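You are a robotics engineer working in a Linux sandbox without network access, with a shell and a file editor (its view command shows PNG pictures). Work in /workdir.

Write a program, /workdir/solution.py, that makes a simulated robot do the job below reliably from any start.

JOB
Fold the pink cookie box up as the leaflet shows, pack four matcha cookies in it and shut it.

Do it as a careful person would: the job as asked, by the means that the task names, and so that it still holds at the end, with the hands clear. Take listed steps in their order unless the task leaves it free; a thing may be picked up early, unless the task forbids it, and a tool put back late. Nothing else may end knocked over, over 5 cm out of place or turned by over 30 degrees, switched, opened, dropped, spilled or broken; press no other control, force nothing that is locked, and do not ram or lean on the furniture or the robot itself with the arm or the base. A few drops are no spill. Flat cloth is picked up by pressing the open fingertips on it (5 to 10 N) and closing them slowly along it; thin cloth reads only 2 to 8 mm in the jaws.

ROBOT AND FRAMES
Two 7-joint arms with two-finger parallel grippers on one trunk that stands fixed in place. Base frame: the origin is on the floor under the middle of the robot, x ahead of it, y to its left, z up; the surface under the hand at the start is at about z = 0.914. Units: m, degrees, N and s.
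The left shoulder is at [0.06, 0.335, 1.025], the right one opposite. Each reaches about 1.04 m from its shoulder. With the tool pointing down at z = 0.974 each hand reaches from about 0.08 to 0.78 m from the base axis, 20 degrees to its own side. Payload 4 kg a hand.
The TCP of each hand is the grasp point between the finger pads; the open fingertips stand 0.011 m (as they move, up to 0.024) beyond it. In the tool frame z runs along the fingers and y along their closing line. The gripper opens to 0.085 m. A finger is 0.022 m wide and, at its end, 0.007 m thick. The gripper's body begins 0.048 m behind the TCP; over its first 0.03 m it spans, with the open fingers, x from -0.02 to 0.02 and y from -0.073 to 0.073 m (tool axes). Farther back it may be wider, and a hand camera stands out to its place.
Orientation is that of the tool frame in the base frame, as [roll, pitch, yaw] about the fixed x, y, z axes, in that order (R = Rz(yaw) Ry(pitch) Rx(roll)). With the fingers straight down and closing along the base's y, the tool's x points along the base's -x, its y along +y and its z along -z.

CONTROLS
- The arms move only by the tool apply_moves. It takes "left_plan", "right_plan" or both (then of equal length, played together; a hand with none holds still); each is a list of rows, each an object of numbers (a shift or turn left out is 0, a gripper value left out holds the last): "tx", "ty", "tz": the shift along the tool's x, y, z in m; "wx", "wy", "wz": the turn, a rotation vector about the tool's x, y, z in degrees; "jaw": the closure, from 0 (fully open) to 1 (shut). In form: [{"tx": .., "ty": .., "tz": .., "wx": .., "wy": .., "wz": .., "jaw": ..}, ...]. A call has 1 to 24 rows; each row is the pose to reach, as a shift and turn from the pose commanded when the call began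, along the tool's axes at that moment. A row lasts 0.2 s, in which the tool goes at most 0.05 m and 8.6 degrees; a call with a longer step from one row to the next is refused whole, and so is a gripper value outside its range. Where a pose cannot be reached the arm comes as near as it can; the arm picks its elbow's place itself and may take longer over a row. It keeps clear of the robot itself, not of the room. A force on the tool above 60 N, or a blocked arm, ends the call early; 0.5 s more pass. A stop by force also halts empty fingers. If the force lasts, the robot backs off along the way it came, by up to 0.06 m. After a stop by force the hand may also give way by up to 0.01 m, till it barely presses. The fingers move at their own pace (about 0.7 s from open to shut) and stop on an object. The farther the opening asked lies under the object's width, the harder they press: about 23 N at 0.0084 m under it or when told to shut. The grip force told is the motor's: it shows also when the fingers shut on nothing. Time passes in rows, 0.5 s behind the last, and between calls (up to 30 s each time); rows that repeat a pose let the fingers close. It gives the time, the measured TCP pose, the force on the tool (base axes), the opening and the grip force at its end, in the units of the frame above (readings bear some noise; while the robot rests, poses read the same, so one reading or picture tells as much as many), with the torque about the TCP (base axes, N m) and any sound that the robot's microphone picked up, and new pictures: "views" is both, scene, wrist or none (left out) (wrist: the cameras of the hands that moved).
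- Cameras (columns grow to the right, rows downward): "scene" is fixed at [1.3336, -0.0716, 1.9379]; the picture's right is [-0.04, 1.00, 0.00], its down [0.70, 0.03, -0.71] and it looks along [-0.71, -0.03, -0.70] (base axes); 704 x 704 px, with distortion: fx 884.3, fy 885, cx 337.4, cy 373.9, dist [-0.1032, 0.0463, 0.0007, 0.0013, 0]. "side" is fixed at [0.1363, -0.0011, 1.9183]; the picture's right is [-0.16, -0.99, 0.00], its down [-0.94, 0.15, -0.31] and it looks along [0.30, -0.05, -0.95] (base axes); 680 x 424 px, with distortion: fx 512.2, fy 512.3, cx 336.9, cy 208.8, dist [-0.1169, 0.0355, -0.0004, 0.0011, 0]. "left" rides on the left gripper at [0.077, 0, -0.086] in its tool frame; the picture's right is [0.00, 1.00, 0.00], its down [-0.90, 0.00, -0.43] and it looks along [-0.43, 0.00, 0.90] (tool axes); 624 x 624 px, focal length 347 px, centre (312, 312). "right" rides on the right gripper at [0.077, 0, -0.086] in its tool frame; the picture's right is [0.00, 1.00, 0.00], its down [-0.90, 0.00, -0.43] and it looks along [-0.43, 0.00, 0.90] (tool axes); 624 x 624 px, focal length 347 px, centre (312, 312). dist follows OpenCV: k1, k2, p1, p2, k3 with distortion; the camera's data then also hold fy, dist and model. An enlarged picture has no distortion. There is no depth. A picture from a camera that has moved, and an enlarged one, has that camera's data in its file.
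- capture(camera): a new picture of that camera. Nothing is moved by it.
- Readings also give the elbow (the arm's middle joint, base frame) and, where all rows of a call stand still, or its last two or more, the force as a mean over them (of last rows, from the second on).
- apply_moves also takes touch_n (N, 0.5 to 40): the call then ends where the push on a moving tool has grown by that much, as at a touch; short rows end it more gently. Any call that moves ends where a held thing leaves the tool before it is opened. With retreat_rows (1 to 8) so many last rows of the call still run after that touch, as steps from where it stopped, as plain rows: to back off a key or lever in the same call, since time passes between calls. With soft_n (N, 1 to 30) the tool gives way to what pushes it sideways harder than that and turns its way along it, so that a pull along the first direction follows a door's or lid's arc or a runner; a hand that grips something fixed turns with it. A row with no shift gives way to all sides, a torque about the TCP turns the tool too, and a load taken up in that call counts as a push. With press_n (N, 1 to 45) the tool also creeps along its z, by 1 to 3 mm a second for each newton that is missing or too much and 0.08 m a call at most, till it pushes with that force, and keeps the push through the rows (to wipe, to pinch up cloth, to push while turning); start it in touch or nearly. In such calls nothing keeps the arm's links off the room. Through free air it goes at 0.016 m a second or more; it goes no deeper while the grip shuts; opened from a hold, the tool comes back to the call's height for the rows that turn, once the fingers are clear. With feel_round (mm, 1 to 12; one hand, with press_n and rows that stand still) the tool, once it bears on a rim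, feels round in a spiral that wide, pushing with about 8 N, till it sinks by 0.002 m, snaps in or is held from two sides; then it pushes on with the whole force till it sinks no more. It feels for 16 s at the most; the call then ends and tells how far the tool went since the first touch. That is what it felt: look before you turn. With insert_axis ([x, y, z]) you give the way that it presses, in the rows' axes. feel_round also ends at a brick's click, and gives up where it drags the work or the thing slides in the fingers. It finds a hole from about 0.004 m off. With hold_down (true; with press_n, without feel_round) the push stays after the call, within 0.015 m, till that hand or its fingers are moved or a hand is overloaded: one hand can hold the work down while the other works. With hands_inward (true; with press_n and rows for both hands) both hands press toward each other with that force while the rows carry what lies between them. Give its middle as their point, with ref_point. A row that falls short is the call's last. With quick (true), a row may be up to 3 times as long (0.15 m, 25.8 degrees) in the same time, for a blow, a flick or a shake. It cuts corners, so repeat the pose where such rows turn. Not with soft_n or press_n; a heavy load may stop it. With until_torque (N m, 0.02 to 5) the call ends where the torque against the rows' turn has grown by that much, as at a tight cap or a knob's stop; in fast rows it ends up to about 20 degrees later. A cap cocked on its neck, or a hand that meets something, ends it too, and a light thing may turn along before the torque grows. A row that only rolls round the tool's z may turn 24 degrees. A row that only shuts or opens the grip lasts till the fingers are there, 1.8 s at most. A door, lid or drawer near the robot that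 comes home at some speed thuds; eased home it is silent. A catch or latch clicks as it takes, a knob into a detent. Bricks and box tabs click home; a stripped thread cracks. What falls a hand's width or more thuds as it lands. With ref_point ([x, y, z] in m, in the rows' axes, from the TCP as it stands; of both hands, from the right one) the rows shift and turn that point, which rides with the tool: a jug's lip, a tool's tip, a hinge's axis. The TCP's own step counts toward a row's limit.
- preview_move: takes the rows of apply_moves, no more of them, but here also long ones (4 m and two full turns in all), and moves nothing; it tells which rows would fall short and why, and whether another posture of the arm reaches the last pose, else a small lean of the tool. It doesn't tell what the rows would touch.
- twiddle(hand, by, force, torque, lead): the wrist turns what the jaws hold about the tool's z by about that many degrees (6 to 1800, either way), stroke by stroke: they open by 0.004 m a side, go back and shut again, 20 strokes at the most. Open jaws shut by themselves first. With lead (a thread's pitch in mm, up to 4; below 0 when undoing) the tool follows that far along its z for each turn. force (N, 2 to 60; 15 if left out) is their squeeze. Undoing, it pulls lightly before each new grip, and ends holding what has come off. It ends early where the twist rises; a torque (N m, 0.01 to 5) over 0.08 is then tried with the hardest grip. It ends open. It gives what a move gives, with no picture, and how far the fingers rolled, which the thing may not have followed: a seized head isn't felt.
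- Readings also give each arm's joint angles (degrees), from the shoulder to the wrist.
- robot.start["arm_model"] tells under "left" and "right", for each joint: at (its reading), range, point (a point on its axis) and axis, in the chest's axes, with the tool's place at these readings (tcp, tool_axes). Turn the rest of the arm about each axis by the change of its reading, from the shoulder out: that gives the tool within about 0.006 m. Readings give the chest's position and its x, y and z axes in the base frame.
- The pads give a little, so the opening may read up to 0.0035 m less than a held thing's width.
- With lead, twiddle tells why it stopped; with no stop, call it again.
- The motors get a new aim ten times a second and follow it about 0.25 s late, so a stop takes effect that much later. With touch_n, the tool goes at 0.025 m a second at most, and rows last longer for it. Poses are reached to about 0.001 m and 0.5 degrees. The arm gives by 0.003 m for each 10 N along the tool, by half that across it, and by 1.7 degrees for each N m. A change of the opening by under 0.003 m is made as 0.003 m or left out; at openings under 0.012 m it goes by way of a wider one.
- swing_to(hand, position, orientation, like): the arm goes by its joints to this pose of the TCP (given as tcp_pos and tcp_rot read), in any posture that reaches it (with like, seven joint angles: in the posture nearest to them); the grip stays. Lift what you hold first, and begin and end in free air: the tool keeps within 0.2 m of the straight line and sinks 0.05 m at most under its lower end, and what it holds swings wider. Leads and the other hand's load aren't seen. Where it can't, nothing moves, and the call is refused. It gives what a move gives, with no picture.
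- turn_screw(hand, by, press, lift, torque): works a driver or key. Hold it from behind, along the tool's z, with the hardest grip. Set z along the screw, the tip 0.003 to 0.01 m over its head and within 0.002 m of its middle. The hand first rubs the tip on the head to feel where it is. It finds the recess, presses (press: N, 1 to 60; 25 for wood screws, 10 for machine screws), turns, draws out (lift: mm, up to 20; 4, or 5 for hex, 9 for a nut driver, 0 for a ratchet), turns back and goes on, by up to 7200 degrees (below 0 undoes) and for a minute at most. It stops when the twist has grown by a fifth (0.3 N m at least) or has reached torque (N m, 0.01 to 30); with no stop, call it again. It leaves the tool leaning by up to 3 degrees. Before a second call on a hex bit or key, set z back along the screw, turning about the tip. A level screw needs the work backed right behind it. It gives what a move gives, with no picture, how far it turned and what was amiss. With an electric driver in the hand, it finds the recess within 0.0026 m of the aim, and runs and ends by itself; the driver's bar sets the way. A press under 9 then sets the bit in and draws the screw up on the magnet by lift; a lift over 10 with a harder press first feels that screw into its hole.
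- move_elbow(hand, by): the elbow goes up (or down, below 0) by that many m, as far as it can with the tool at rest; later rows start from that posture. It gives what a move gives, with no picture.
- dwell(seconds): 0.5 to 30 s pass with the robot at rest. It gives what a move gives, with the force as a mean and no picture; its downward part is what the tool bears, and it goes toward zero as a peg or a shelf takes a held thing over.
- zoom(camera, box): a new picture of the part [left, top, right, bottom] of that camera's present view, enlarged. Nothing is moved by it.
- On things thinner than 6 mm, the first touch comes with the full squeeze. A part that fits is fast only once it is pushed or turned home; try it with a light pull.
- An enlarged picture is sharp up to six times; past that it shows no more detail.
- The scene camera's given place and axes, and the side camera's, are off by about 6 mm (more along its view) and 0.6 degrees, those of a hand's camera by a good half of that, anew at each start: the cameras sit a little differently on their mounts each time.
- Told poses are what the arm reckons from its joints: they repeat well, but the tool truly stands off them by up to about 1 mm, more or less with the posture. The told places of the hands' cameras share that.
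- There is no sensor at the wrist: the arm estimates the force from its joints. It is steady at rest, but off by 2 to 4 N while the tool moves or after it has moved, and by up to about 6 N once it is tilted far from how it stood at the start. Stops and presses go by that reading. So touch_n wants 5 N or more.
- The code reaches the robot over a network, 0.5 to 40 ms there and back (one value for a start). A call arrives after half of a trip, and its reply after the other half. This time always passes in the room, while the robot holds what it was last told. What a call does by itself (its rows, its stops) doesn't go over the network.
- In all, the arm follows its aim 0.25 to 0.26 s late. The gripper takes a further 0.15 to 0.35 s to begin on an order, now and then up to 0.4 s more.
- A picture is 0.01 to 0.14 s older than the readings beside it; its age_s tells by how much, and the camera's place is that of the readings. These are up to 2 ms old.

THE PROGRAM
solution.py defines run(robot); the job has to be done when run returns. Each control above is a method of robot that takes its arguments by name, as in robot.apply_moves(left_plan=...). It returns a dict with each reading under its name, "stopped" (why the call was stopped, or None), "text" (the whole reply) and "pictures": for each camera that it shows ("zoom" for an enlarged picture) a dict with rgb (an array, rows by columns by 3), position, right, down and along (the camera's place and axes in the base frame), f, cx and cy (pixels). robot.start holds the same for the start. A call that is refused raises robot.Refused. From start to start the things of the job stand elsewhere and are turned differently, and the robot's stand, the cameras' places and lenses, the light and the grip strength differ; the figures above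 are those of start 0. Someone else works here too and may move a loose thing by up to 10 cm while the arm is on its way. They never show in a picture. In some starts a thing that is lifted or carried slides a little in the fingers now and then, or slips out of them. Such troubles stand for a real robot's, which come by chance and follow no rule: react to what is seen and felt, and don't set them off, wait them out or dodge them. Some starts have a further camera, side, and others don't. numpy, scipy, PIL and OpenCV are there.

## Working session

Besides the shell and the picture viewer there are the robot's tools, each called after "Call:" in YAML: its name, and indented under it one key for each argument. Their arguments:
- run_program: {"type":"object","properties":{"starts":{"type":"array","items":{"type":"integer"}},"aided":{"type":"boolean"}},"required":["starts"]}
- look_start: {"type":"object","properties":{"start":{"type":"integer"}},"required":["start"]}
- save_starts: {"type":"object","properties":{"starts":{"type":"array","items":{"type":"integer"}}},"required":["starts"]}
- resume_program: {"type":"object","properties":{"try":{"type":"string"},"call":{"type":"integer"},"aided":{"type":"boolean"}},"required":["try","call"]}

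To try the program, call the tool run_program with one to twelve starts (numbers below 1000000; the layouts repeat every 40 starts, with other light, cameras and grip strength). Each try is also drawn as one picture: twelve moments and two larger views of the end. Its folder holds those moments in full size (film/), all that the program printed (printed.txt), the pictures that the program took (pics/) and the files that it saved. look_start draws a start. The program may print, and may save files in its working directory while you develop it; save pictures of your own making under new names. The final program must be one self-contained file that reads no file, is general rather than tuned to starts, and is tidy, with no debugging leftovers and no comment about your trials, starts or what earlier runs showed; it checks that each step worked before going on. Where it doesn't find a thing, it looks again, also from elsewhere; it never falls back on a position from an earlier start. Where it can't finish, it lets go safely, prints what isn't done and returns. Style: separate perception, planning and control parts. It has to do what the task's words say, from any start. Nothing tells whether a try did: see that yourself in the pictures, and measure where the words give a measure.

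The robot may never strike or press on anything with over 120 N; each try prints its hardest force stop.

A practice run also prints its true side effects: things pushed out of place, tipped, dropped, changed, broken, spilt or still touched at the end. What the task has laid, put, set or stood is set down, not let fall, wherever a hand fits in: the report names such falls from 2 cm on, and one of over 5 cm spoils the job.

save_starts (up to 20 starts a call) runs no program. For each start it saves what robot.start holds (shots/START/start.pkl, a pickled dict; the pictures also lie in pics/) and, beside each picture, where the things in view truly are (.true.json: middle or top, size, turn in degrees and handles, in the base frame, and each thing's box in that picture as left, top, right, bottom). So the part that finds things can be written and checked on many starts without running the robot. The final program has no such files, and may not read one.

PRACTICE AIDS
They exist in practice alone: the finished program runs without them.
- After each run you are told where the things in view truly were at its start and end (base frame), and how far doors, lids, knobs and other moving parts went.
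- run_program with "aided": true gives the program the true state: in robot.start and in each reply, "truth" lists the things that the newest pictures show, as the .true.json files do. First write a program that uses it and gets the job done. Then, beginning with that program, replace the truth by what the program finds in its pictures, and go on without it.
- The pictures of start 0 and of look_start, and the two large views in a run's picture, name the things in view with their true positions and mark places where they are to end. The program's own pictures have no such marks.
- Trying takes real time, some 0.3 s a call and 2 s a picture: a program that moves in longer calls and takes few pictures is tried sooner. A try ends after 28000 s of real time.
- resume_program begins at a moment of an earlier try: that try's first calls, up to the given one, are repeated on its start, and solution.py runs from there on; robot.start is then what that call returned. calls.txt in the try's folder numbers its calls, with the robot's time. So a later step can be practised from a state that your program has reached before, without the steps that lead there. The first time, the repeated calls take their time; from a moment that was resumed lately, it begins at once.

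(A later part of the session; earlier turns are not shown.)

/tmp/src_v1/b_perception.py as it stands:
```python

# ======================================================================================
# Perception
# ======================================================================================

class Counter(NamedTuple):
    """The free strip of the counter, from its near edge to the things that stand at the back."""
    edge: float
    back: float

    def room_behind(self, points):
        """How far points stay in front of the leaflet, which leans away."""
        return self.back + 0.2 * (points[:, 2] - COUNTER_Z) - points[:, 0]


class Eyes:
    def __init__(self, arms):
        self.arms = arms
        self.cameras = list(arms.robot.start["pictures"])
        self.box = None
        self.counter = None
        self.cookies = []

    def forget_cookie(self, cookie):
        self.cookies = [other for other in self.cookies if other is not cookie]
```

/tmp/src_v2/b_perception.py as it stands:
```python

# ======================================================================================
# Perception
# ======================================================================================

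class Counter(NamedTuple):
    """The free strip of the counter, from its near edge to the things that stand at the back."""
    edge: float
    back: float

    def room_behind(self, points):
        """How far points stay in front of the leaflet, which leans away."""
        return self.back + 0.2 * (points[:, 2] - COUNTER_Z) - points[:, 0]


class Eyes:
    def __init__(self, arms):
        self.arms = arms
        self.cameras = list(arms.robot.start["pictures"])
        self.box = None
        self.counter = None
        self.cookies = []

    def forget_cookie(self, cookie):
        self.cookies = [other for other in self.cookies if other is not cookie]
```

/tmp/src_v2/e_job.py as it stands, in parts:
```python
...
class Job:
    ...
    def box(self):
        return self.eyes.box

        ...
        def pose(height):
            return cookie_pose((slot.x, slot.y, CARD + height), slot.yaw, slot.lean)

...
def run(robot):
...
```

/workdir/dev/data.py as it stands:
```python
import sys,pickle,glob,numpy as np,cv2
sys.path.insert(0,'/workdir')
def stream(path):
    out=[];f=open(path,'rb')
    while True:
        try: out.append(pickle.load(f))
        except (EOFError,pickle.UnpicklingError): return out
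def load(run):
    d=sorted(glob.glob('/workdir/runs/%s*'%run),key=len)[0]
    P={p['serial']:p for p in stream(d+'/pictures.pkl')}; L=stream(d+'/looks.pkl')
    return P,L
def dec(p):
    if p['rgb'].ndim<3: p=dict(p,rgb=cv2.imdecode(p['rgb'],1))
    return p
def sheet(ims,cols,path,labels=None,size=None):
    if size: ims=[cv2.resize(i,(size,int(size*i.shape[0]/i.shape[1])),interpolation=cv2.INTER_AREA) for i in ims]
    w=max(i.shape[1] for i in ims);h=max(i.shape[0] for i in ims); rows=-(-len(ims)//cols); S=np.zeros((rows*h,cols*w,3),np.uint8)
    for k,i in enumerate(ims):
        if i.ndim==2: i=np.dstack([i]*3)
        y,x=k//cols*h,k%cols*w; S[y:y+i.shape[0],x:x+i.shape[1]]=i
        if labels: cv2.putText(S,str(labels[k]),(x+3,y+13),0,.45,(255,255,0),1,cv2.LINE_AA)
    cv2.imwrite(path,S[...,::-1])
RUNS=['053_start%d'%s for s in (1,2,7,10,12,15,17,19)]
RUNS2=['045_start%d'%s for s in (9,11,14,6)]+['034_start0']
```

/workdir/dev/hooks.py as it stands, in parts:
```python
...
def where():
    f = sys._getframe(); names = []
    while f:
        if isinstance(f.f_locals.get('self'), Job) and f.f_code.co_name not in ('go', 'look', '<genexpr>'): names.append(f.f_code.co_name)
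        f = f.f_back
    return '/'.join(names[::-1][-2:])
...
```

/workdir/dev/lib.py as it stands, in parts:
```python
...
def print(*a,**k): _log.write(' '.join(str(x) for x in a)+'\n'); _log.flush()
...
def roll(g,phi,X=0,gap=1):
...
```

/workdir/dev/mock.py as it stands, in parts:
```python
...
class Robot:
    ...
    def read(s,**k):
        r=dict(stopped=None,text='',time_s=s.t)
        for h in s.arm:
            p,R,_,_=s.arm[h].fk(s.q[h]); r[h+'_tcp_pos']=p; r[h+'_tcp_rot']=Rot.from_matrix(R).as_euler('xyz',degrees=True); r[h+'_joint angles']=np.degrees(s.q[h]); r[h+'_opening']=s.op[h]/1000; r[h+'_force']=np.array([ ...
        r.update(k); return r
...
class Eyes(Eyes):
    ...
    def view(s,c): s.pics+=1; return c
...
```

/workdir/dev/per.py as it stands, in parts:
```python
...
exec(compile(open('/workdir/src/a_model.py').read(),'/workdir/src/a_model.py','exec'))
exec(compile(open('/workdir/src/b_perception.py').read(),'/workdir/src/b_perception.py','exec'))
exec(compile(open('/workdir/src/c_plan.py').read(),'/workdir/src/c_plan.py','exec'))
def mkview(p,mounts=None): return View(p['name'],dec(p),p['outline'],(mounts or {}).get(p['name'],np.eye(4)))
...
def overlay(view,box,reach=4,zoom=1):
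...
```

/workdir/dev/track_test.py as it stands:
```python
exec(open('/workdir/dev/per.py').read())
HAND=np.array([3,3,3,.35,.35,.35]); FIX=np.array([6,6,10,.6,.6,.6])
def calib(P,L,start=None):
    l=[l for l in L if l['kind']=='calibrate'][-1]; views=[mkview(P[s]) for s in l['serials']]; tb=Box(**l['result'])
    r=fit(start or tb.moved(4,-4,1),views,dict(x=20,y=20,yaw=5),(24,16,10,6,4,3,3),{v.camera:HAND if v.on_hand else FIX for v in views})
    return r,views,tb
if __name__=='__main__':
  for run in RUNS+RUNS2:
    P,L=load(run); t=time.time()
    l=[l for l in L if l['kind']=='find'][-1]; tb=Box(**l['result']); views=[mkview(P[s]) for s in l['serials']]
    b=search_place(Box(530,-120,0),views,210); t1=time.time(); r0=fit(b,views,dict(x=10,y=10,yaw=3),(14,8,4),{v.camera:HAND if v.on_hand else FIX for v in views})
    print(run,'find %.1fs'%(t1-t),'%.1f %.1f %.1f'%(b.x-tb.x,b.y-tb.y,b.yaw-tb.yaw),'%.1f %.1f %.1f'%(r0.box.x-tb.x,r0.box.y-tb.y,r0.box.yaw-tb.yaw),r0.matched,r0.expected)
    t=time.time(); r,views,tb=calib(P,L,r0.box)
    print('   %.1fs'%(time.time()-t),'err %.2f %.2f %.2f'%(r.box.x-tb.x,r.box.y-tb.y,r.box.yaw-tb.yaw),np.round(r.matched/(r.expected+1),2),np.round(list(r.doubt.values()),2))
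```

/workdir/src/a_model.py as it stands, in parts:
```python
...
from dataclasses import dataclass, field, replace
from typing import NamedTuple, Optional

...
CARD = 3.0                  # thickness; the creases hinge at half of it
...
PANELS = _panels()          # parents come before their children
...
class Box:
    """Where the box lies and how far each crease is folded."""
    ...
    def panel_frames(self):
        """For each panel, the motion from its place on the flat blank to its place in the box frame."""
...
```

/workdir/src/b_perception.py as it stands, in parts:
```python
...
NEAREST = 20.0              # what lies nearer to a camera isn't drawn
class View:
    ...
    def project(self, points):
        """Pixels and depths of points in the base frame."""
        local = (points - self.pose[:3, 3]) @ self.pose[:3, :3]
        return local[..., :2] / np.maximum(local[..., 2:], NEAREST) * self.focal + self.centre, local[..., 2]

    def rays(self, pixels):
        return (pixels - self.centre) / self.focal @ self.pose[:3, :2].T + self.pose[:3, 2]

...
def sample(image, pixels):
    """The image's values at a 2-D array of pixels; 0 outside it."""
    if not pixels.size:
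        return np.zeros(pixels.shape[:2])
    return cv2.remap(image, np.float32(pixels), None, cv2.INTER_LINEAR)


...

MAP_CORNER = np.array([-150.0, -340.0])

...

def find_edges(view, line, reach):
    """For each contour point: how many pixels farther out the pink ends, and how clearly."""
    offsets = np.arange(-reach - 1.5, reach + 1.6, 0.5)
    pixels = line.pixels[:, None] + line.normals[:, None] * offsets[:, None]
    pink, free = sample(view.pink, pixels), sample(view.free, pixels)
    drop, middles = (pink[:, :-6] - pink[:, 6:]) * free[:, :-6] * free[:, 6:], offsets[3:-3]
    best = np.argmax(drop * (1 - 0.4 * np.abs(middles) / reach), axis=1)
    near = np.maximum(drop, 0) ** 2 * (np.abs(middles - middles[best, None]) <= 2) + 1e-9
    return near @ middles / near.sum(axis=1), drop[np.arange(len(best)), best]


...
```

View /tmp/a.png

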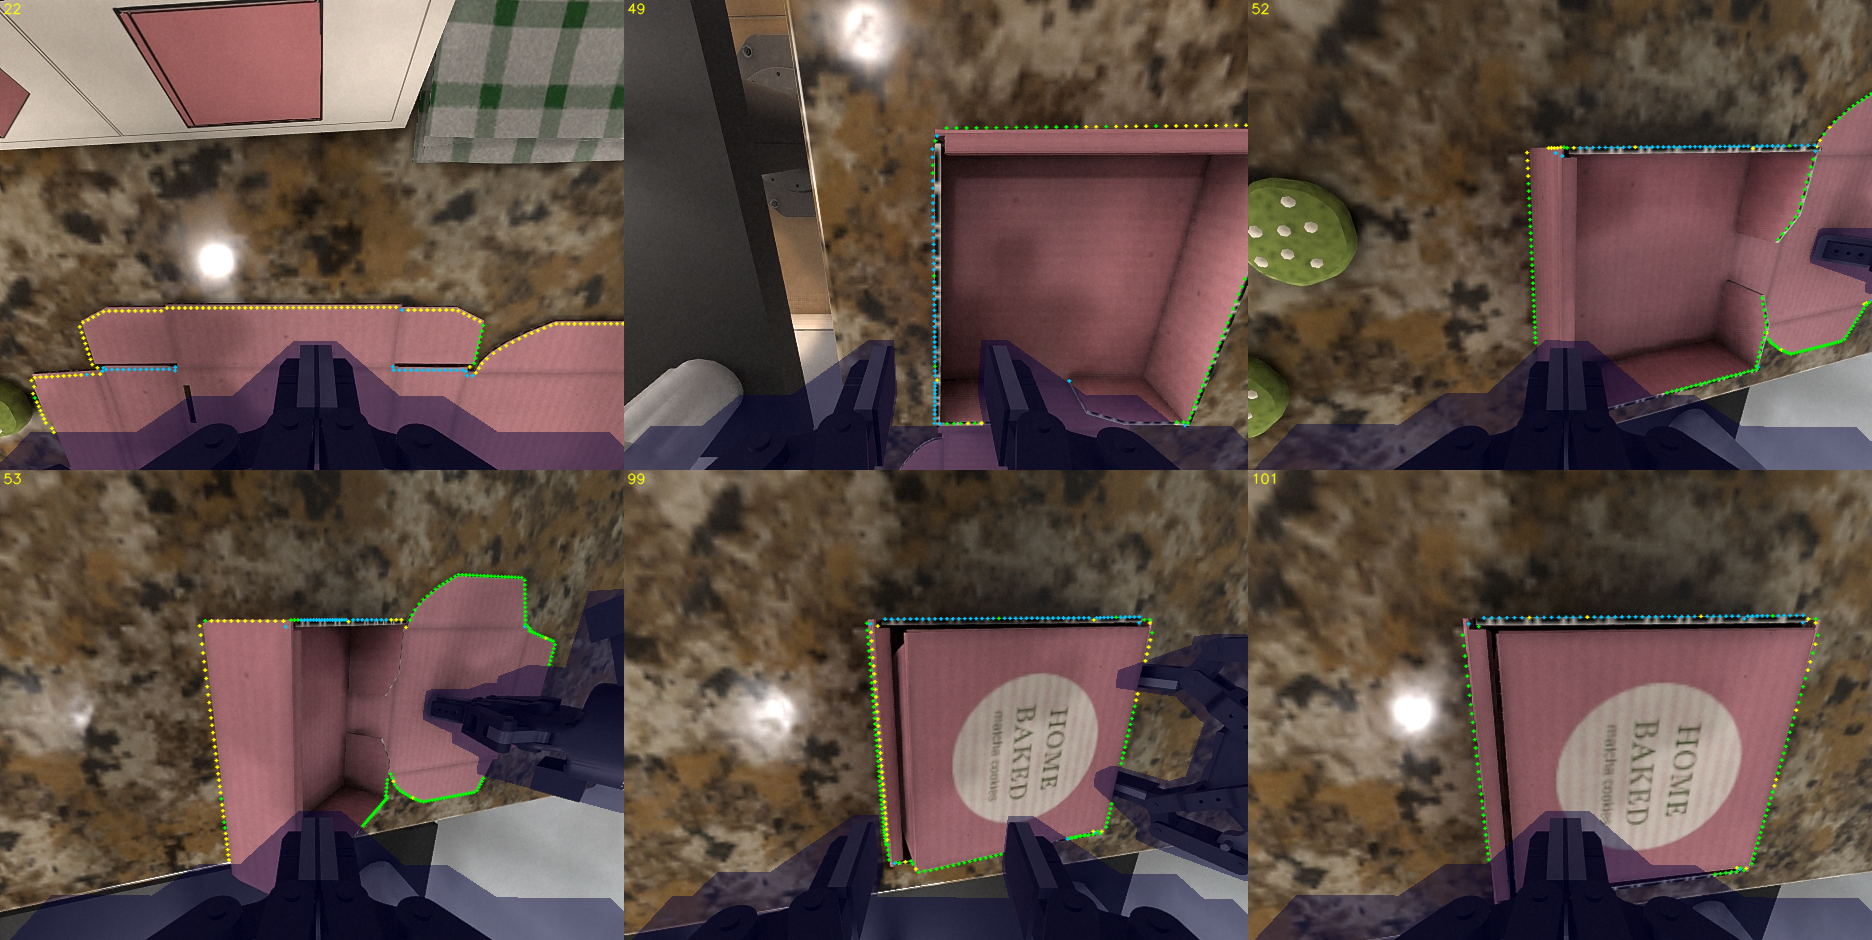

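View /tmp/b.png

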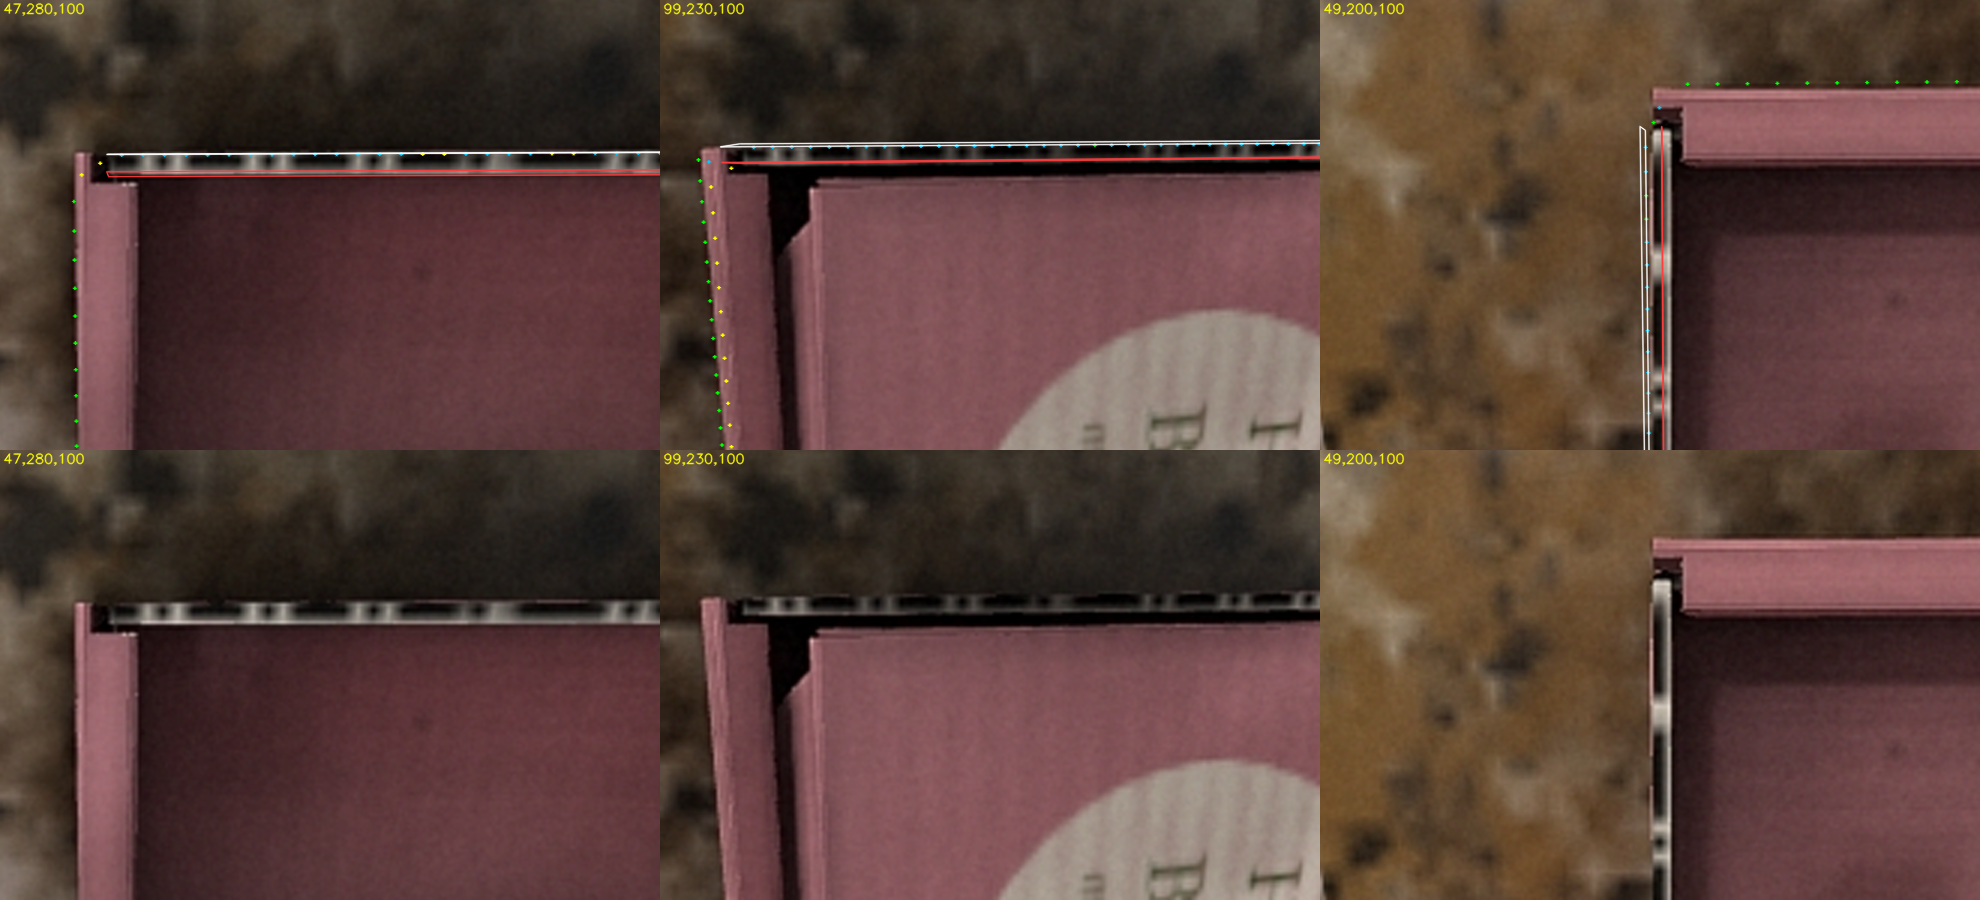

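```bash
cd /workdir && python3 - <<'E'
s=open('src/b_perception.py').read()
a=s.index("MAP_CORNER = "); b=s.index("def find_edges(")
s=s[:a]+'''def _slabs():
    """The planes (a, b, c, d) that bound each panel on the flat blank, and which of them are pink.

    The faces and the creases are; the cut edges are pale.
    """
    planes, pink = np.tile([0.0, 0, -1, 0], (len(PANELS), 9, 1)), np.ones((len(PANELS), 9), bool)
    planes[:, 1] = (0, 0, 1, -CARD)
    for number, (name, panel) in enumerate(PANELS.items()):
        creases = [other for other in PANELS.values() if other.parent and (other is panel or other.parent == name)]
        for side, (a, b, d) in enumerate(ConvexHull(panel.outline).equations[:7], 2):
            planes[number, side] = (a, b, 0, d)
            pink[number, side] = any(abs(np.dot((a, b), other.outward)) > 0.99
                                     and abs(np.dot((a, b), other.hinge) + d) < 0.1 for other in creases)
    return planes, pink


def _rims():
    """Points every 5 mm round both faces of each panel: its number, the point, and the rim's way."""
    rims = []
    for number, panel in enumerate(PANELS.values()):
        corners = np.array(panel.outline, float)
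        for start, end in zip(corners, np.roll(corners, -1, axis=0)):
            length = np.linalg.norm(end - start)
            for share, z in product((np.arange(length // 5) + 0.5) / max(1, length // 5), (0, CARD)):
                rims.append((number, (*start + share * (end - start), z), (*(end - start) / length, 0)))
    return map(np.array, zip(*rims))


SLAB_PLANES, SLAB_PINK = _slabs()
RIM_PANEL, RIM_POINT, RIM_ALONG = _rims()
CLEAR = 0.4                 # the least drop in pinkness that makes an edge


def panel_poses(box):
    return box.frame @ np.array(list(box.panel_frames().values()))


def rim_points(poses, rims=slice(None)):
    poses = poses[RIM_PANEL[rims]]
    return np.einsum("nij,nj->ni", poses[:, :3, :3], RIM_POINT[rims]) + poses[:, :3, 3]


def cast(poses, eye, rays, farthest=1e6):
    """For each ray, the number of the panel that it meets first, or -1, and whether it meets pink."""
    normals = SLAB_PLANES[..., :3] @ poses[:, :3, :3].transpose(0, 2, 1)
    heights = np.float32(normals @ (eye - poses[:, :3, 3])[..., None] + SLAB_PLANES[..., 3:])
    descents = np.float32(normals) @ np.float32(-rays.T) + 1e-9
    reaches = heights / descents
    entries = np.where(descents > 0, reaches, 0)
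    entry, leaving = entries.max(axis=1), np.where(descents > 0, farthest, reaches).min(axis=1)
    entry[entry >= leaving] = np.inf
    first, ray = entry.argmin(axis=0), np.arange(len(rays))
    met = np.isfinite(entry[first, ray])
    return np.where(met, first, -1), met & SLAB_PINK[first, entries[first, :, ray].argmax(axis=1)]


class Contour(NamedTuple):
    """Places where a view should show the pink end: against the room, or at a pale cut edge."""
    rims: np.ndarray        # which of the rim points they are
    pixels: np.ndarray
    normals: np.ndarray     # in the picture, away from the pink
    scale: np.ndarray       # pixels a mm

    def part(self, chosen):
        return Contour(*(values[chosen] for values in self))


def contour(poses, view):
    def probe(distance):
        return cast(poses, view.pose[:3, 3], view.rays(line.pixels + line.normals * distance))

    points = rim_points(poses)
    pixels, depth = view.project(points)
    along = view.project(points + np.einsum("nij,nj->ni", poses[RIM_PANEL, :3, :3], RIM_ALONG))[0] - pixels
    length = np.linalg.norm(along, axis=1) + 1e-9
    line = Contour(np.arange(len(points)), pixels, along[:, ::-1] * (-1, 1) / length[:, None], view.focal[0] / depth)
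    line = line.part((depth > NEAREST) & (length > 0.3 * line.scale) & (sample(view.free, pixels[None])[0] > 0))
    (one, one_pink), (other, other_pink) = probe(-0.2), probe(0.2)
    line.normals[other_pink] *= -1
    line = line.part((one_pink != other_pink) & ((one == RIM_PANEL[line.rims]) | (other == RIM_PANEL[line.rims])))
    return line.part(probe(-3)[1] & ~probe(1.5 + line.scale[:, None] / 2)[1])


'''+s[b:]
open('src/b_perception.py','w').write(s)
E
sed -i 's/^from typing import/from itertools import product\nfrom typing import/' src/a_model.py
python3 - <<'E'
exec(open('/workdir/dev/per.py').read())
print([len(ConvexHull(p.outline).equations) for p in PANELS.values()], len(RIM_PANEL))
P,L=load('053_start7'); l=L[10]; v=mkview(P[l['serials'][0]]); b=Box(**l['result']); ps=panel_poses(b)
t=time.time()
for i in range(20): c=contour(ps,v)
print((time.time()-t)/20,len(c.rims))
E
time python3 dev/seq.py 053_start7
```

```text
[4, 4, 4, 6, 4, 4, 4, 4, 7, 5, 5, 4, 7, 5, 5] 2078
0.0014578700065612793 128
 13 hold/approach              -0.2  1.5  0.3 | [263] [325] d 0.4 0.6 0.1 | 
 14 fold_by_edge/approach       0.3  1.4  0.1 | [125] [149] d 0.5 0.7 0.1 | 
 15 fold_sides/fold_by_edge     0.9  1.5  0.1 | [109 247] [118 261] d 0.5 0.6 0.1 | *ns=21/22~2
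 17 fold_sides/fold_by_edge     0.7  1.3 -0.0 | [119 265] [120 278] d 0.5 0.8 0.1 | *ns=87/87~0 *nfe=-14/-13~1 *nbe=-13/-13~1
 19 pinch/approach              0.6  0.4 -0.0 | [102] [116] d 0.6 1.1 0.2 | 
 20 fold_sides/put_in_place     0.0  1.2 -0.1 | [91] [106] d 0.5 1.2 0.2 | 
 21 hold/approach              -0.2  1.6  0.1 | [292] [338] d 0.4 0.5 0.1 | 
 22 fold_by_edge/approach       3.1  0.8  0.1 | [106] [128] d 0.5 0.7 0.1 | 
 23 fold_sides/fold_by_edge     2.9  0.4  0.3 | [ 94 168] [108 175] d 0.6 0.8 0.1 | *fs=27/26~1
 25 fold_sides/fold_by_edge     2.6  0.4  0.1 | [166 225] [174 270] d 0.5 0.8 0.1 | *fs=88/87~0 *ffe=-13/-14~1 *fbe=-13/-14~1
 27 fold_ear/approach           2.9  1.6  0.0 | [176] [178] d 0.6 0.6 0.1 | 
 28 fold_ears/fold_ear          1.9  1.3 -0.0 | [187 264] [193 310] d 0.5 0.6 0.1 | *fbe=89/91~1
 30 fold_ear/approach           1.2  1.3  0.0 | [102] [104] d 0.8 0.7 0.2 | 
 31 fold_ears/fold_ear          1.7  0.9  0.2 | [183 270] [198 315] d 0.5 0.5 0.1 | *nbe=91/91~1
 33 hold/approach               2.4  0.6  0.1 | [140] [147] d 0.5 0.7 0.1 | 
 34 fold_ear/approach           1.4  0.7  0.2 | [131] [132] d 0.6 0.7 0.2 | 
 35 fold_ears/fold_ear          1.2  1.2  0.0 | [130 223] [132 250] d 0.5 0.6 0.1 | *ffe=87/86~1
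 37 fold_ear/approach          -0.1  2.2  0.3 | [75] [75] d 0.9 0.7 0.3 | 
 38 fold_ears/fold_ear         -0.2  1.5  0.3 | [152 202] [165 233] d 0.5 0.5 0.1 | *nfe=89/88~1
 40 level_ears/approach        -0.1  2.1  0.4 | [144] [153] d 0.7 0.5 0.2 | 
 41 fold_front_wall/level_ears -0.1  2.2  0.2 | [128 195] [129 235] d 0.5 0.5 0.1 | *ns=88/88~1 *fs=88/88~1
 43 fold_by_edge/approach       1.2  3.4  0.5 | [42] [44] d 1.5 0.7 0.5 | 
 44 ld_front_wall/fold_by_edge  2.0  2.4 -0.0 | [  0 170] [  0 204] d 1.6 2.0 0.2 | *fw=43/38~1 wt=0/8~0
 46 roll_front_wall/approach    0.9  1.2  0.1 | [140] [157] d 0.7 0.8 0.2 | fw=43/38~0 wt=0/8~0
 47 fold_front_wall             1.2  3.0  0.1 | [ 78 167] [ 78 182] d 0.9 0.5 0.2 | *fw=92/90~1 ffe=86/90~2
 49 pinch/approach              1.1  1.9 -0.1 | [88] [93] d 1.7 1.1 0.3 | wt=81/93~4 iw=98/87~4 ffe=86/90~4
 50 old_back_wall/put_in_place  1.0  1.8 -0.1 | [88] [91] d 1.8 1.1 0.3 | wt=81/93~4 iw=98/87~4 ffe=86/90~4
 51 hold/approach               2.0 -0.4  0.0 | [216] [224] d 0.6 0.7 0.1 | wt=81/93~4
 52 fold_back_wall/approach     0.5  0.8 -0.0 | [168] [170] d 0.5 0.5 0.1 | wt=81/93~4 iw=98/87~4
 53 fold_back_wall              0.6  1.4 -0.1 | [178 135] [181 146] d 0.5 0.6 0.1 | wt=81/92~4 iw=98/87~4 *bw=40/39~0
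 55 hold/approach              -0.8  0.3  0.3 | [192] [202] d 0.8 0.6 0.2 | wt=81/92~4 iw=98/87~4
 56 fold_by_edge/approach       0.5 -0.8  0.2 | [88] [88] d 1.3 0.5 0.3 | wt=81/92~4
 57 lap_and_wings/fold_by_edge -0.3 -0.7  0.4 | [100 186] [100 195] d 1.0 0.7 0.2 | wt=81/92~4 *flap=27/26~1
 59 lap_and_wings/fold_by_edge  0.2 -0.5  0.3 | [ 78 185] [ 78 194] d 0.9 0.7 0.2 | wt=80/92~4 *flap=62/61~1
 61 fold_by_edge/approach       1.2 -0.3 -0.0 | [90] [95] d 1.1 0.7 0.3 | wt=80/92~4
 62 lap_and_wings/fold_by_edge  0.2 -0.0  0.4 | [113 179] [120 192] d 0.6 0.6 0.2 | wt=80/92~4 *nwg=24/22~3
 64 lap_and_wings/fold_by_edge  1.0  0.9  0.1 | [ 78 178] [ 83 189] d 0.9 1.1 0.2 | wt=80/92~4 *nwg=98/98~1
 66 fold_by_edge/approach       1.6 -0.6  0.3 | [139] [139] d 0.8 0.6 0.2 | wt=80/92~4
 67 lap_and_wings/fold_by_edge  1.8 -0.6  0.3 | [130 174] [132 185] d 0.7 0.7 0.2 | wt=79/92~4 *fwg=27/27~1 fbe=86/89~3
 69 lap_and_wings/fold_by_edge  0.9 -0.0  0.3 | [148 169] [151 181] d 0.6 0.8 0.2 | wt=79/92~4 *fwg=96/97~1 fbe=85/89~4
 71 lower_tray/approach         1.6 -0.0  0.1 | [133] [135] d 0.9 0.9 0.3 | fw=82/89~4 wt=79/92~4 iw=98/87~4
 72 lower_tray                  2.1  0.4 -0.0 | [181 211] [185 231] d 0.6 0.6 0.2 | wt=79/92~4 *bw=41/40~1
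 77 pack_cookies/place_cookie  -0.0  0.3  0.2 | [115] [126] d 0.8 0.7 0.3 | wt=79/92~4 iw=98/87~4
 81 pack_cookies/place_cookie   0.0  1.8  0.1 | [82] [101] d 1.0 1.0 0.3 | wt=79/92~4 iw=98/87~4
 88 pack_cookies/place_cookie   0.9  2.2  0.2 | [89] [90] d 0.5 2.6 0.2 | wt=79/92~4 iw=98/87~4
 92 pack_cookies/place_cookie  -0.0  0.9  0.2 | [87] [94] d 1.3 0.9 0.4 | wt=79/92~4 iw=98/87~4
 95 stop_box/approach          -1.0  1.0  0.0 | [219] [222] d 0.8 0.6 0.2 | wt=79/92~4 iw=98/87~4
 96 bend_lid/approach           1.1  1.0  0.1 | [66] [66] d 1.6 1.7 0.4 | wt=79/92~4 iw=98/87~4
 97 shut_lid/take_over_lid      1.1  1.3  0.1 | [ 92 117] [ 93 139] d 0.7 1.0 0.2 | wt=79/92~4 *bw=89/89~1 *lid=70/71~1
 99 shut_lid/tuck_lid           0.5  1.2  0.3 | [121 100] [123 126] d 0.7 0.5 0.2 | wt=79/92~4 *bw=88/87~1 *lid=86/87~1 *flap=92/91~8
101 shut_lid                    0.5  2.1  0.2 | [ 96 124] [152 133] d 0.7 1.1 0.2 | wt=79/92~4 iw=98/87~4 *bw=87/88~1 *lid=92/94~2 flap=92/86~4
real	0m20.573s
user	0m20.327s
sys	0m0.216s
```

```bash
cd /workdir && (python3 dev/seq.py all & python3 dev/seq.py all h; wait) && cat > dev/seqstat.py <<'E'
import pickle,sys,numpy as np
for f in sys.argv[1:]:
    O=pickle.load(open(f,'rb')); print(f,len(O),'time',np.percentile([o['t'] for o in O],[50,99]).round(2))
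    E=np.array([[o['f']['box'][k]-o['tb'][k] for k in('x','y','yaw')] for o in O]); print('mean',E.mean(0).round(2),'std',E.std(0).round(2))
    for o,e in zip(O,E):
        b=o['f']['box']['folds']; sh=o['f']['matched'][0]/(o['f']['expected'][0]+1)
        if np.abs(e[:2]).max()>3.6 or any(abs(b[n]-o['T'][n])>6 for n in o['changed'] if n in o['T']) or sh<.6 and o['f']['expected'][0]>10: print(o['run'][2:].replace('start',''),o['line'][:150])
E
python3 dev/seqstat.py /tmp/seq.pkl; python3 dev/seqstat.py /tmp/seqh.pkl | head -70
```

```text
/tmp/seq.pkl 556 time [0.05 2.32]
mean [ 0.49  0.15 -0.12] std [1.03 1.32 0.23]
3_10  20 fold_sides/put_in_place    -4.1 -0.5  0.0 | [104] [149] d 0.5 1.5 0.2 | ns=91/86~1
3_10  93 bend_lid/approach          -0.2 -7.8 -0.6 | [69] [85] d 1.6 1.0 0.4 | wt=82/88~4 iw=98/91~4 flap=53/60~3
3_12  15 fold_sides/fold_by_edge    -0.1  2.8 -0.2 | [127 130] [182 143] d 0.4 0.8 0.1 | *ns=15/21~2
3_12  25 fold_sides/fold_by_edge     0.6  4.0 -0.2 | [147 127] [171 173] d 0.6 0.9 0.1 | ns=77/86~1 nfe=-6/-12~2 *fs=88/87~1 *ffe=-14/-14~1 *fbe=-14/-14~1
3_12  41 fold_front_wall/level_ears -0.9 -0.1 -0.5 | [105 194] [142 208] d 0.5 0.6 0.1 | *ns=78/87~1 *fs=86/88~1
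3_15  99 bend_lid/approach           2.2 -5.2 -0.1 | [53] [67] d 1.8 3.3 0.5 | wt=83/88~4 iw=98/91~4
3_19  96 bend_lid/approach          -0.2 -7.6 -0.8 | [61] [78] d 1.7 3.3 0.4 | wt=81/91~4 iw=98/88~4 flap=57/60~3
3_19  99 shut_lid/tuck_lid           0.1 -0.3 -0.1 | [121 138] [125 156] d 0.7 0.5 0.2 | wt=81/91~4 *bw=87/87~1 *lid=86/87~1 *flap=85/91~7
5_9  20 fold_sides/put_in_place    -3.7 -0.2 -0.4 | [85] [105] d 0.6 1.2 0.2 | 
5_9  34 fold_ear/approach           3.7  2.1 -0.5 | [123] [151] d 0.6 0.7 0.2 | 
5_9  40 fold_by_edge/approach       0.2  4.0 -0.5 | [45] [48] d 1.4 0.7 0.5 | 
5_9  44 fold_front_wall             1.9  1.8 -0.2 | [ 71 182] [130 248] d 0.5 0.9 0.1 | *fw=51/52~1 wt=81/31~4 iw=98/70~4
5_9  46 roll_front_wall/approach    2.5  0.7 -0.4 | [141] [237] d 0.5 1.2 0.1 | wt=81/31~4 iw=98/70~4
5_9  47 fold_front_wall             1.9  2.2 -0.4 | [ 67 186] [129 246] d 0.5 0.9 0.1 | *fw=52/52~1 wt=81/32~4 iw=98/72~4
5_9  49 roll_front_wall/approach    2.6  1.1 -0.3 | [138] [241] d 0.5 1.2 0.1 | wt=81/32~4 iw=98/72~4
5_9  50 fold_front_wall             1.8  2.1 -0.1 | [ 70 188] [129 245] d 0.5 0.9 0.1 | *fw=52/52~1 wt=81/33~4 iw=98/72~4
5_9  52 roll_front_wall/approach    2.5  1.2 -0.1 | [144] [241] d 0.5 1.2 0.1 | wt=81/33~4 iw=98/72~4
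5_9  53 fold_front_wall             1.9  2.1 -0.3 | [ 67 186] [127 246] d 0.5 0.9 0.1 | *fw=52/52~1 wt=81/33~4 iw=98/72~4
5_11  44 fold_front_wall            -0.4  0.8  0.3 | [ 56 194] [122 272] d 0.5 0.9 0.1 | *fw=52/52~1 wt=81/32~4 iw=98/70~4 ns=81/87~4
5_11  47 fold_front_wall             0.0  0.9  0.1 | [ 54 184] [123 267] d 0.6 0.9 0.1 | *fw=53/52~1 wt=81/33~4 iw=98/72~4
5_11  50 fold_front_wall            -0.3  1.0  0.2 | [ 56 191] [109 267] d 0.6 0.9 0.1 | *fw=53/52~1 wt=81/33~4 iw=98/72~4
5_11  53 fold_front_wall            -0.1  0.9  0.2 | [ 54 191] [119 263] d 0.6 0.9 0.1 | *fw=53/52~1 wt=81/34~4 iw=98/72~4
5_14  44 fold_front_wall             0.9 -0.9 -0.3 | [ 63 171] [ 98 184] d 0.5 0.9 0.1 | *fw=89/52~6 wt=81/32~4 iw=98/71~4
5_14  47 fold_front_wall             1.2 -1.2 -0.2 | [ 28 165] [ 64 181] d 0.8 1.1 0.1 | *fw=89/52~6 wt=81/32~4 iw=98/72~4
5_14  50 fold_front_wall             1.2 -0.7 -0.3 | [ 60 166] [ 97 182] d 0.5 1.2 0.1 | *fw=89/52~6 wt=81/33~4 iw=98/72~4 nbe=95/92~4
5_14  53 fold_front_wall             1.0 -0.8 -0.2 | [ 28 166] [ 65 181] d 0.8 1.0 0.1 | *fw=90/52~6 wt=81/33~4 iw=98/72~4 nbe=96/92~4 fbe=87/91~4
5_6  44 fold_front_wall             0.4  1.8  0.1 | [ 44 159] [127 228] d 0.5 1.0 0.2 | *fw=52/52~1 wt=81/32~4 iw=98/70~4 fs=79/88~1
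5_6  47 fold_front_wall             1.4  7.1 -0.1 | [ 29 136] [ 68 197] d 0.8 1.7 0.2 | *fw=92/52~5 wt=81/33~4 iw=98/72~4
5_6  50 fold_front_wall             1.6  7.2 -0.1 | [ 28 134] [ 67 197] d 0.8 1.7 0.2 | *fw=92/52~5 wt=81/33~4 iw=98/72~4
5_6  53 fold_front_wall             1.6  7.2  0.1 | [ 29 135] [ 82 200] d 0.8 1.7 0.2 | *fw=96/52~8 wt=81/33~4 iw=98/72~4
4_0  50 front_wall/roll_front_wall  1.1  0.4 -0.6 | [ 72 203] [157 269] d 0.5 0.8 0.2 | *fw=53/52~1 wt=81/56~4 iw=97/37~4
4_0  52 roll_front_wall/approach    0.5  0.5 -0.6 | [95] [169] d 0.8 1.5 0.3 | wt=81/56~4 iw=97/37~4
4_0  53 front_wall/roll_front_wall  1.2  0.5 -0.3 | [ 73 202] [147 259] d 0.5 0.8 0.2 | *fw=54/52~1 wt=81/56~4 iw=97/37~4 ffe=89/86~3
4_0  55 roll_front_wall/approach    0.2 -0.2 -0.5 | [99] [170] d 0.9 1.4 0.2 | wt=81/56~4 iw=97/37~4 ffe=90/86~4
4_0  56 front_wall/roll_front_wall  1.6  0.5 -0.5 | [ 74 205] [162 255] d 0.5 0.8 0.2 | *fw=54/52~1 wt=81/56~4 iw=97/37~4 ffe=90/86~4
/tmp/seqh.pkl 556 time [0.05 1.46]
mean [ 0.46  0.03 -0.1 ] std [1.03 1.53 0.23]
3_10  20 fold_sides/put_in_place    -4.1 -0.5  0.0 | [111] [156] d 0.5 1.5 0.2 | ns=91/86~1
3_10  59 lap_and_wings/fold_by_edge -0.7 -3.6 -0.0 | [78] [86] d 1.5 0.8 0.4 | wt=81/88~4 *flap=63/60~1
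3_10  93 bend_lid/approach           0.4  4.5  0.1 | [68] [77] d 1.6 1.8 0.4 | wt=81/88~4 iw=98/91~4
3_19  44 ld_front_wall/fold_by_edge -0.3  0.5 -0.3 | [0] [0] d 4.0 4.0 1.5 | *fw=44/38~8 wt=0/8~0
3_19  96 bend_lid/approach          -0.1 -7.7 -0.8 | [57] [75] d 1.8 3.3 0.5 | wt=81/91~4 iw=98/88~4
3_19  97 shut_lid/take_over_lid      0.3 -8.6 -0.2 | [99] [104] d 0.9 1.2 0.3 | wt=81/91~4 *bw=99/89~1 *lid=60/70~1
3_19  99 shut_lid/tuck_lid           0.8 -11.5 -0.2 | [92] [108] d 1.6 1.3 0.3 | wt=81/91~4 *bw=99/87~1 *lid=73/87~2 *flap=74/91~1
3_19 101 shut_lid                    2.0 -11.0 -0.2 | [116] [127] d 0.5 1.2 0.2 | wt=81/91~4 iw=98/88~4 *bw=99/88~1 *lid=75/93~2 flap=73/86~2
5_9  20 fold_sides/put_in_place    -3.7 -0.2 -0.4 | [85] [105] d 0.6 1.2 0.2 | 
5_9  34 fold_ear/approach           3.7  2.1 -0.5 | [122] [151] d 0.6 0.7 0.2 | 
5_9  40 fold_by_edge/approach       0.2  4.0 -0.5 | [45] [48] d 1.4 0.7 0.5 | 
5_9  41 ld_front_wall/fold_by_edge -0.6  4.0 -0.5 | [0] [0] d 4.0 4.0 1.5 | *fw=44/38~8 wt=0/8~0
5_9  44 fold_front_wall             1.6  0.9 -0.4 | [68] [138] d 0.8 1.6 0.3 | *fw=50/52~3 wt=81/31~4 iw=98/70~4 ns=83/88~4
5_9  46 roll_front_wall/approach    2.5  0.5 -0.4 | [141] [237] d 0.5 1.2 0.1 | wt=81/31~4 iw=98/70~4
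5_9  47 fold_front_wall             2.1 -0.8 -0.4 | [29] [70] d 2.2 2.1 0.4 | *fw=96/52~8 wt=81/32~4 iw=98/72~4
5_9  49 roll_front_wall/approach    2.4  1.1 -0.3 | [118] [211] d 0.6 1.4 0.1 | fw=96/52~4 wt=81/32~4 iw=98/72~4
5_9  50 fold_front_wall             1.9 -0.2 -0.3 | [30] [66] d 2.2 2.0 0.4 | *fw=88/52~8 wt=81/33~4 iw=98/72~4
5_9  53 fold_front_wall             1.7  0.1 -0.4 | [29] [67] d 2.2 2.7 0.4 | *fw=96/52~8 wt=81/33~4 iw=98/72~4
5_11  44 fold_front_wall            -1.1 -1.0  0.2 | [29] [62] d 1.5 1.5 0.4 | *fw=88/52~8 wt=81/32~4 iw=98/70~4 ns=81/87~4
5_11  47 fold_front_wall            -0.3 -1.2  0.1 | [27] [56] d 2.6 1.5 0.4 | *fw=88/52~8 wt=81/33~4 iw=98/72~4
5_11  50 fold_front_wall            -0.9 -0.8  0.1 | [57] [86] d 0.5 1.5 0.3 | *fw=88/52~8 wt=81/33~4 iw=98/72~4
5_11  53 fold_front_wall            -0.6 -0.5  0.2 | [27] [56] d 2.6 1.5 0.4 | *fw=88/52~8 wt=81/34~4 iw=98/72~4 fbe=88/91~4
5_14  44 fold_front_wall             0.8 -0.9 -0.3 | [59] [124] d 0.7 1.2 0.3 | *fw=48/52~2 wt=81/32~4 iw=98/71~4 ns=81/87~4
5_14  47 fold_front_wall             0.8 -1.7 -0.0 | [59] [93] d 0.5 1.2 0.3 | *fw=88/52~8 wt=81/32~4 iw=98/72~4
5_14  50 fold_front_wall             0.6 -0.6 -0.2 | [30] [64] d 1.3 1.5 0.4 | *fw=88/52~8 wt=81/33~4 iw=98/72~4
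5_14  53 fold_front_wall             1.2 -0.8 -0.2 | [29] [63] d 1.5 1.2 0.4 | *fw=88/52~8 wt=81/33~4 iw=98/72~4 nbe=96/92~4 fbe=87/91~4
5_6  41 ld_front_wall/fold_by_edge -0.1  3.5 -0.1 | [0] [0] d 4.0 4.0 1.5 | *fw=44/37~8 wt=0/9~0
5_6  44 fold_front_wall             0.4  0.4  0.1 | [69] [139] d 0.8 1.4 0.4 | *fw=49/52~3 wt=81/32~4 iw=98/70~4 ns=82/88~4
5_6  47 fold_front_wall             0.5 -0.4  0.1 | [28] [51] d 2.2 1.6 0.4 | *fw=96/52~8 wt=81/33~4 iw=98/72~4
5_6  50 fold_front_wall             0.5 -0.2  0.1 | [28] [53] d 2.2 1.5 0.4 | *fw=96/52~8 wt=81/33~4 iw=98/72~4
5_6  53 fold_front_wall             0.8  0.1  0.2 | [30] [69] d 2.2 1.3 0.4 | *fw=96/52~8 wt=81/33~4 iw=98/72~4
4_0  43 ont_wall/crease_front_wall  1.7 -0.9 -0.6 | [162] [164] d 0.5 0.6 0.2 | *fw=28/19~8
4_0  50 front_wall/roll_front_wall  1.2 -0.7 -0.6 | [70] [140] d 0.8 1.2 0.3 | *fw=52/52~2 wt=81/56~4 iw=97/37~4
4_0  52 roll_front_wall/approach    0.6  0.2 -0.6 | [95] [169] d 0.8 1.5 0.3 | wt=81/56~4 iw=97/37~4
4_0  53 front_wall/roll_front_wall -0.3 -1.0 -0.3 | [33] [69] d 1.8 1.2 0.4 | *fw=88/52~8 wt=81/56~4 iw=97/37~4
4_0  55 roll_front_wall/approach    0.9  8.2 -0.5 | [91] [130] d 1.0 0.6 0.3 | fw=88/52~4 wt=81/56~4 iw=97/37~4
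4_0  56 front_wall/roll_front_wall  2.0  7.6 -0.3 | [69] [130] d 0.7 3.3 0.3 | *fw=65/52~5 wt=81/56~4 iw=97/37~4
```

```bash
cd /workdir && cat > dev/showfit.py <<'E'
import sys; args=sys.argv[1:]; del sys.argv[1:]
exec(open('/workdir/dev/seq.py').read())
O=pickle.load(open('/tmp/seq.pkl','rb')); ims=[];lab=[];cache={}
for a in args:
    run,s,*k=a.split(','); run='0%s_start%s'%tuple(run.split('_')); s=int(s)
    if run not in cache: cache[run]=load(run)[0]
    o=[o for o in O if o['run']==run and s in o['l']['serials']][0]
    v=mkview(cache[run][s],o['M']); b=Box(**(o['tb'] if k else o['f']['box'])); im=overlay(v,b)
    ims.append(im[:470] if v.on_hand else im[120:590,40:664]); lab.append(a)
sheet(ims,3,'/tmp/a.png',lab)
E
python3 dev/showfit.py 53_12,15,t 53_12,25,t 53_12,41,t 53_10,20,t 53_10,93,t 53_19,96,t
```

```text
(no output)
```

View /tmp/a.png

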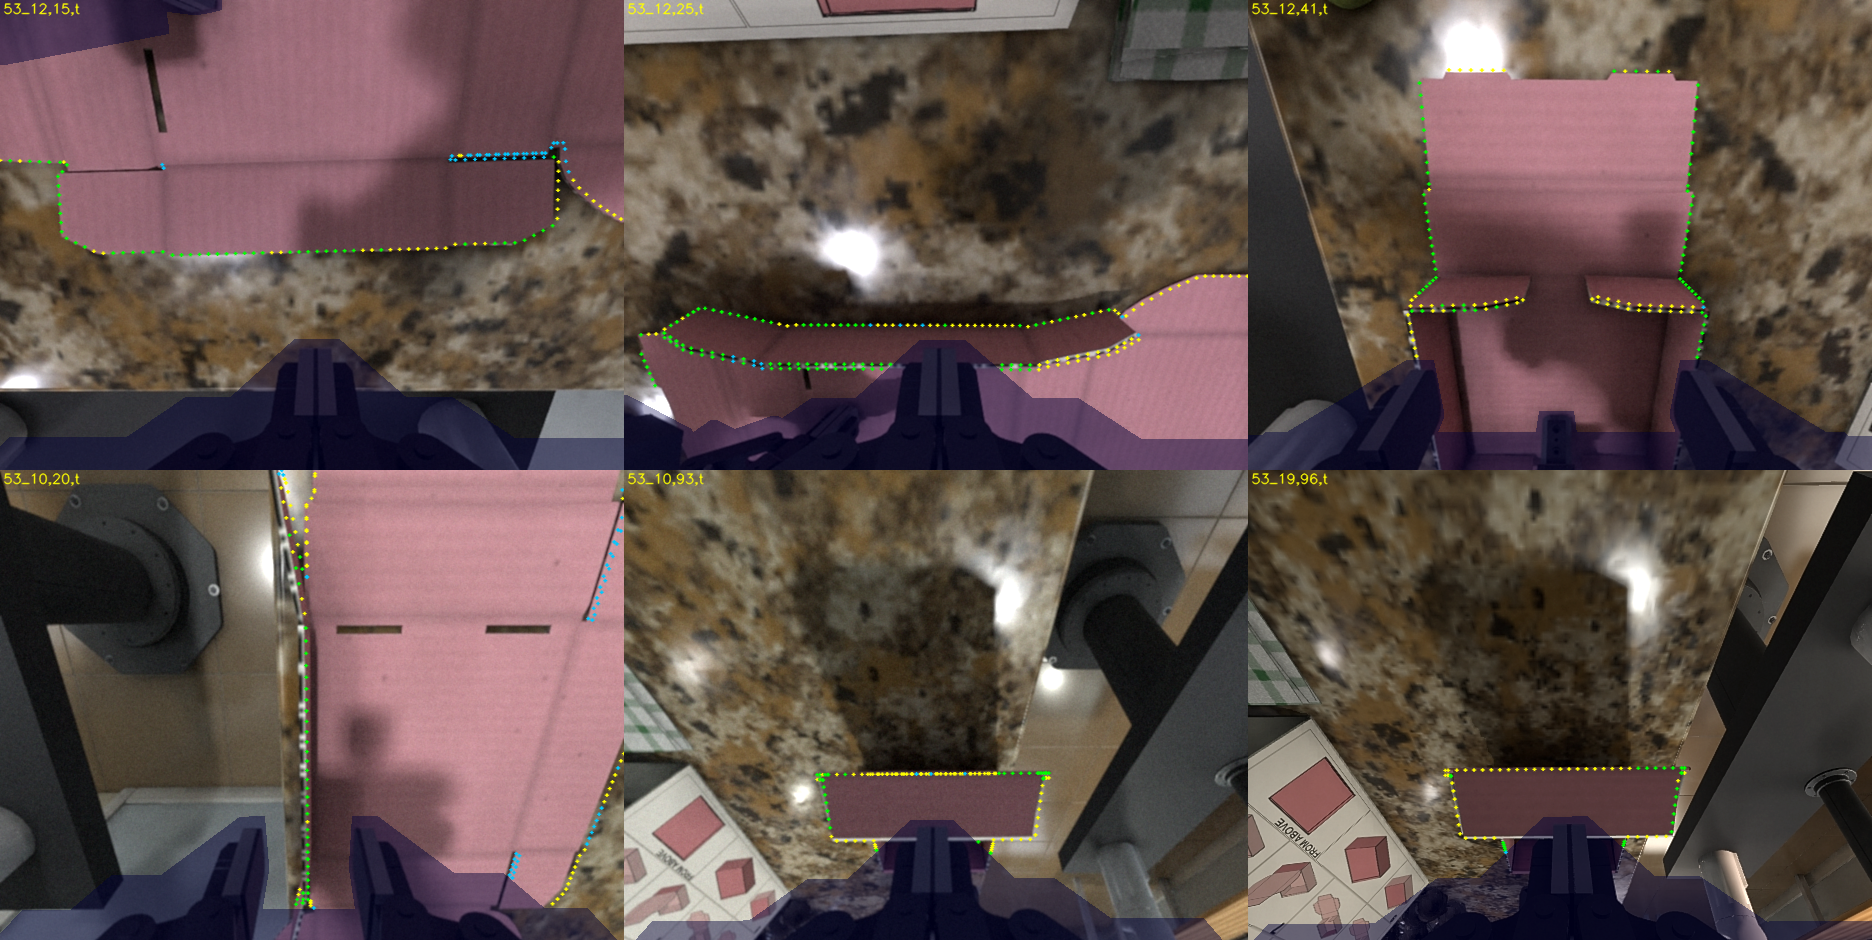

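```bash
cd /workdir && python3 - <<'E'
exec(open('dev/per.py').read())
ims=[];lab=[]
for run,ks in (('053_start7',(1,2,5,7,11)),('053_start12',(2,9)),('053_start17',(4,7))):
    P,L=load(run); C=[l for l in L if l['kind']=='cookies']
    for k in ks:
        for s in C[min(k,len(C)-1)]['serials'][:2 if k in(7,11) else 1]:
            v=mkview(P[s]); im=np.clip(v.rgb*1.2,0,255).astype(np.uint8); im[v.free==0,2]+=40
            e=cv2.morphologyEx(np.uint8(v.matcha),cv2.MORPH_GRADIENT,np.ones((2,2)))>0; im[e]=(255,0,0)
            ims.append(im if v.on_hand else im[60:684,40:664]); lab.append('%s %d'%(run[4:],s))
sheet(ims,4,'/tmp/a.png',lab,480)
E
```

```text
(no output)
```

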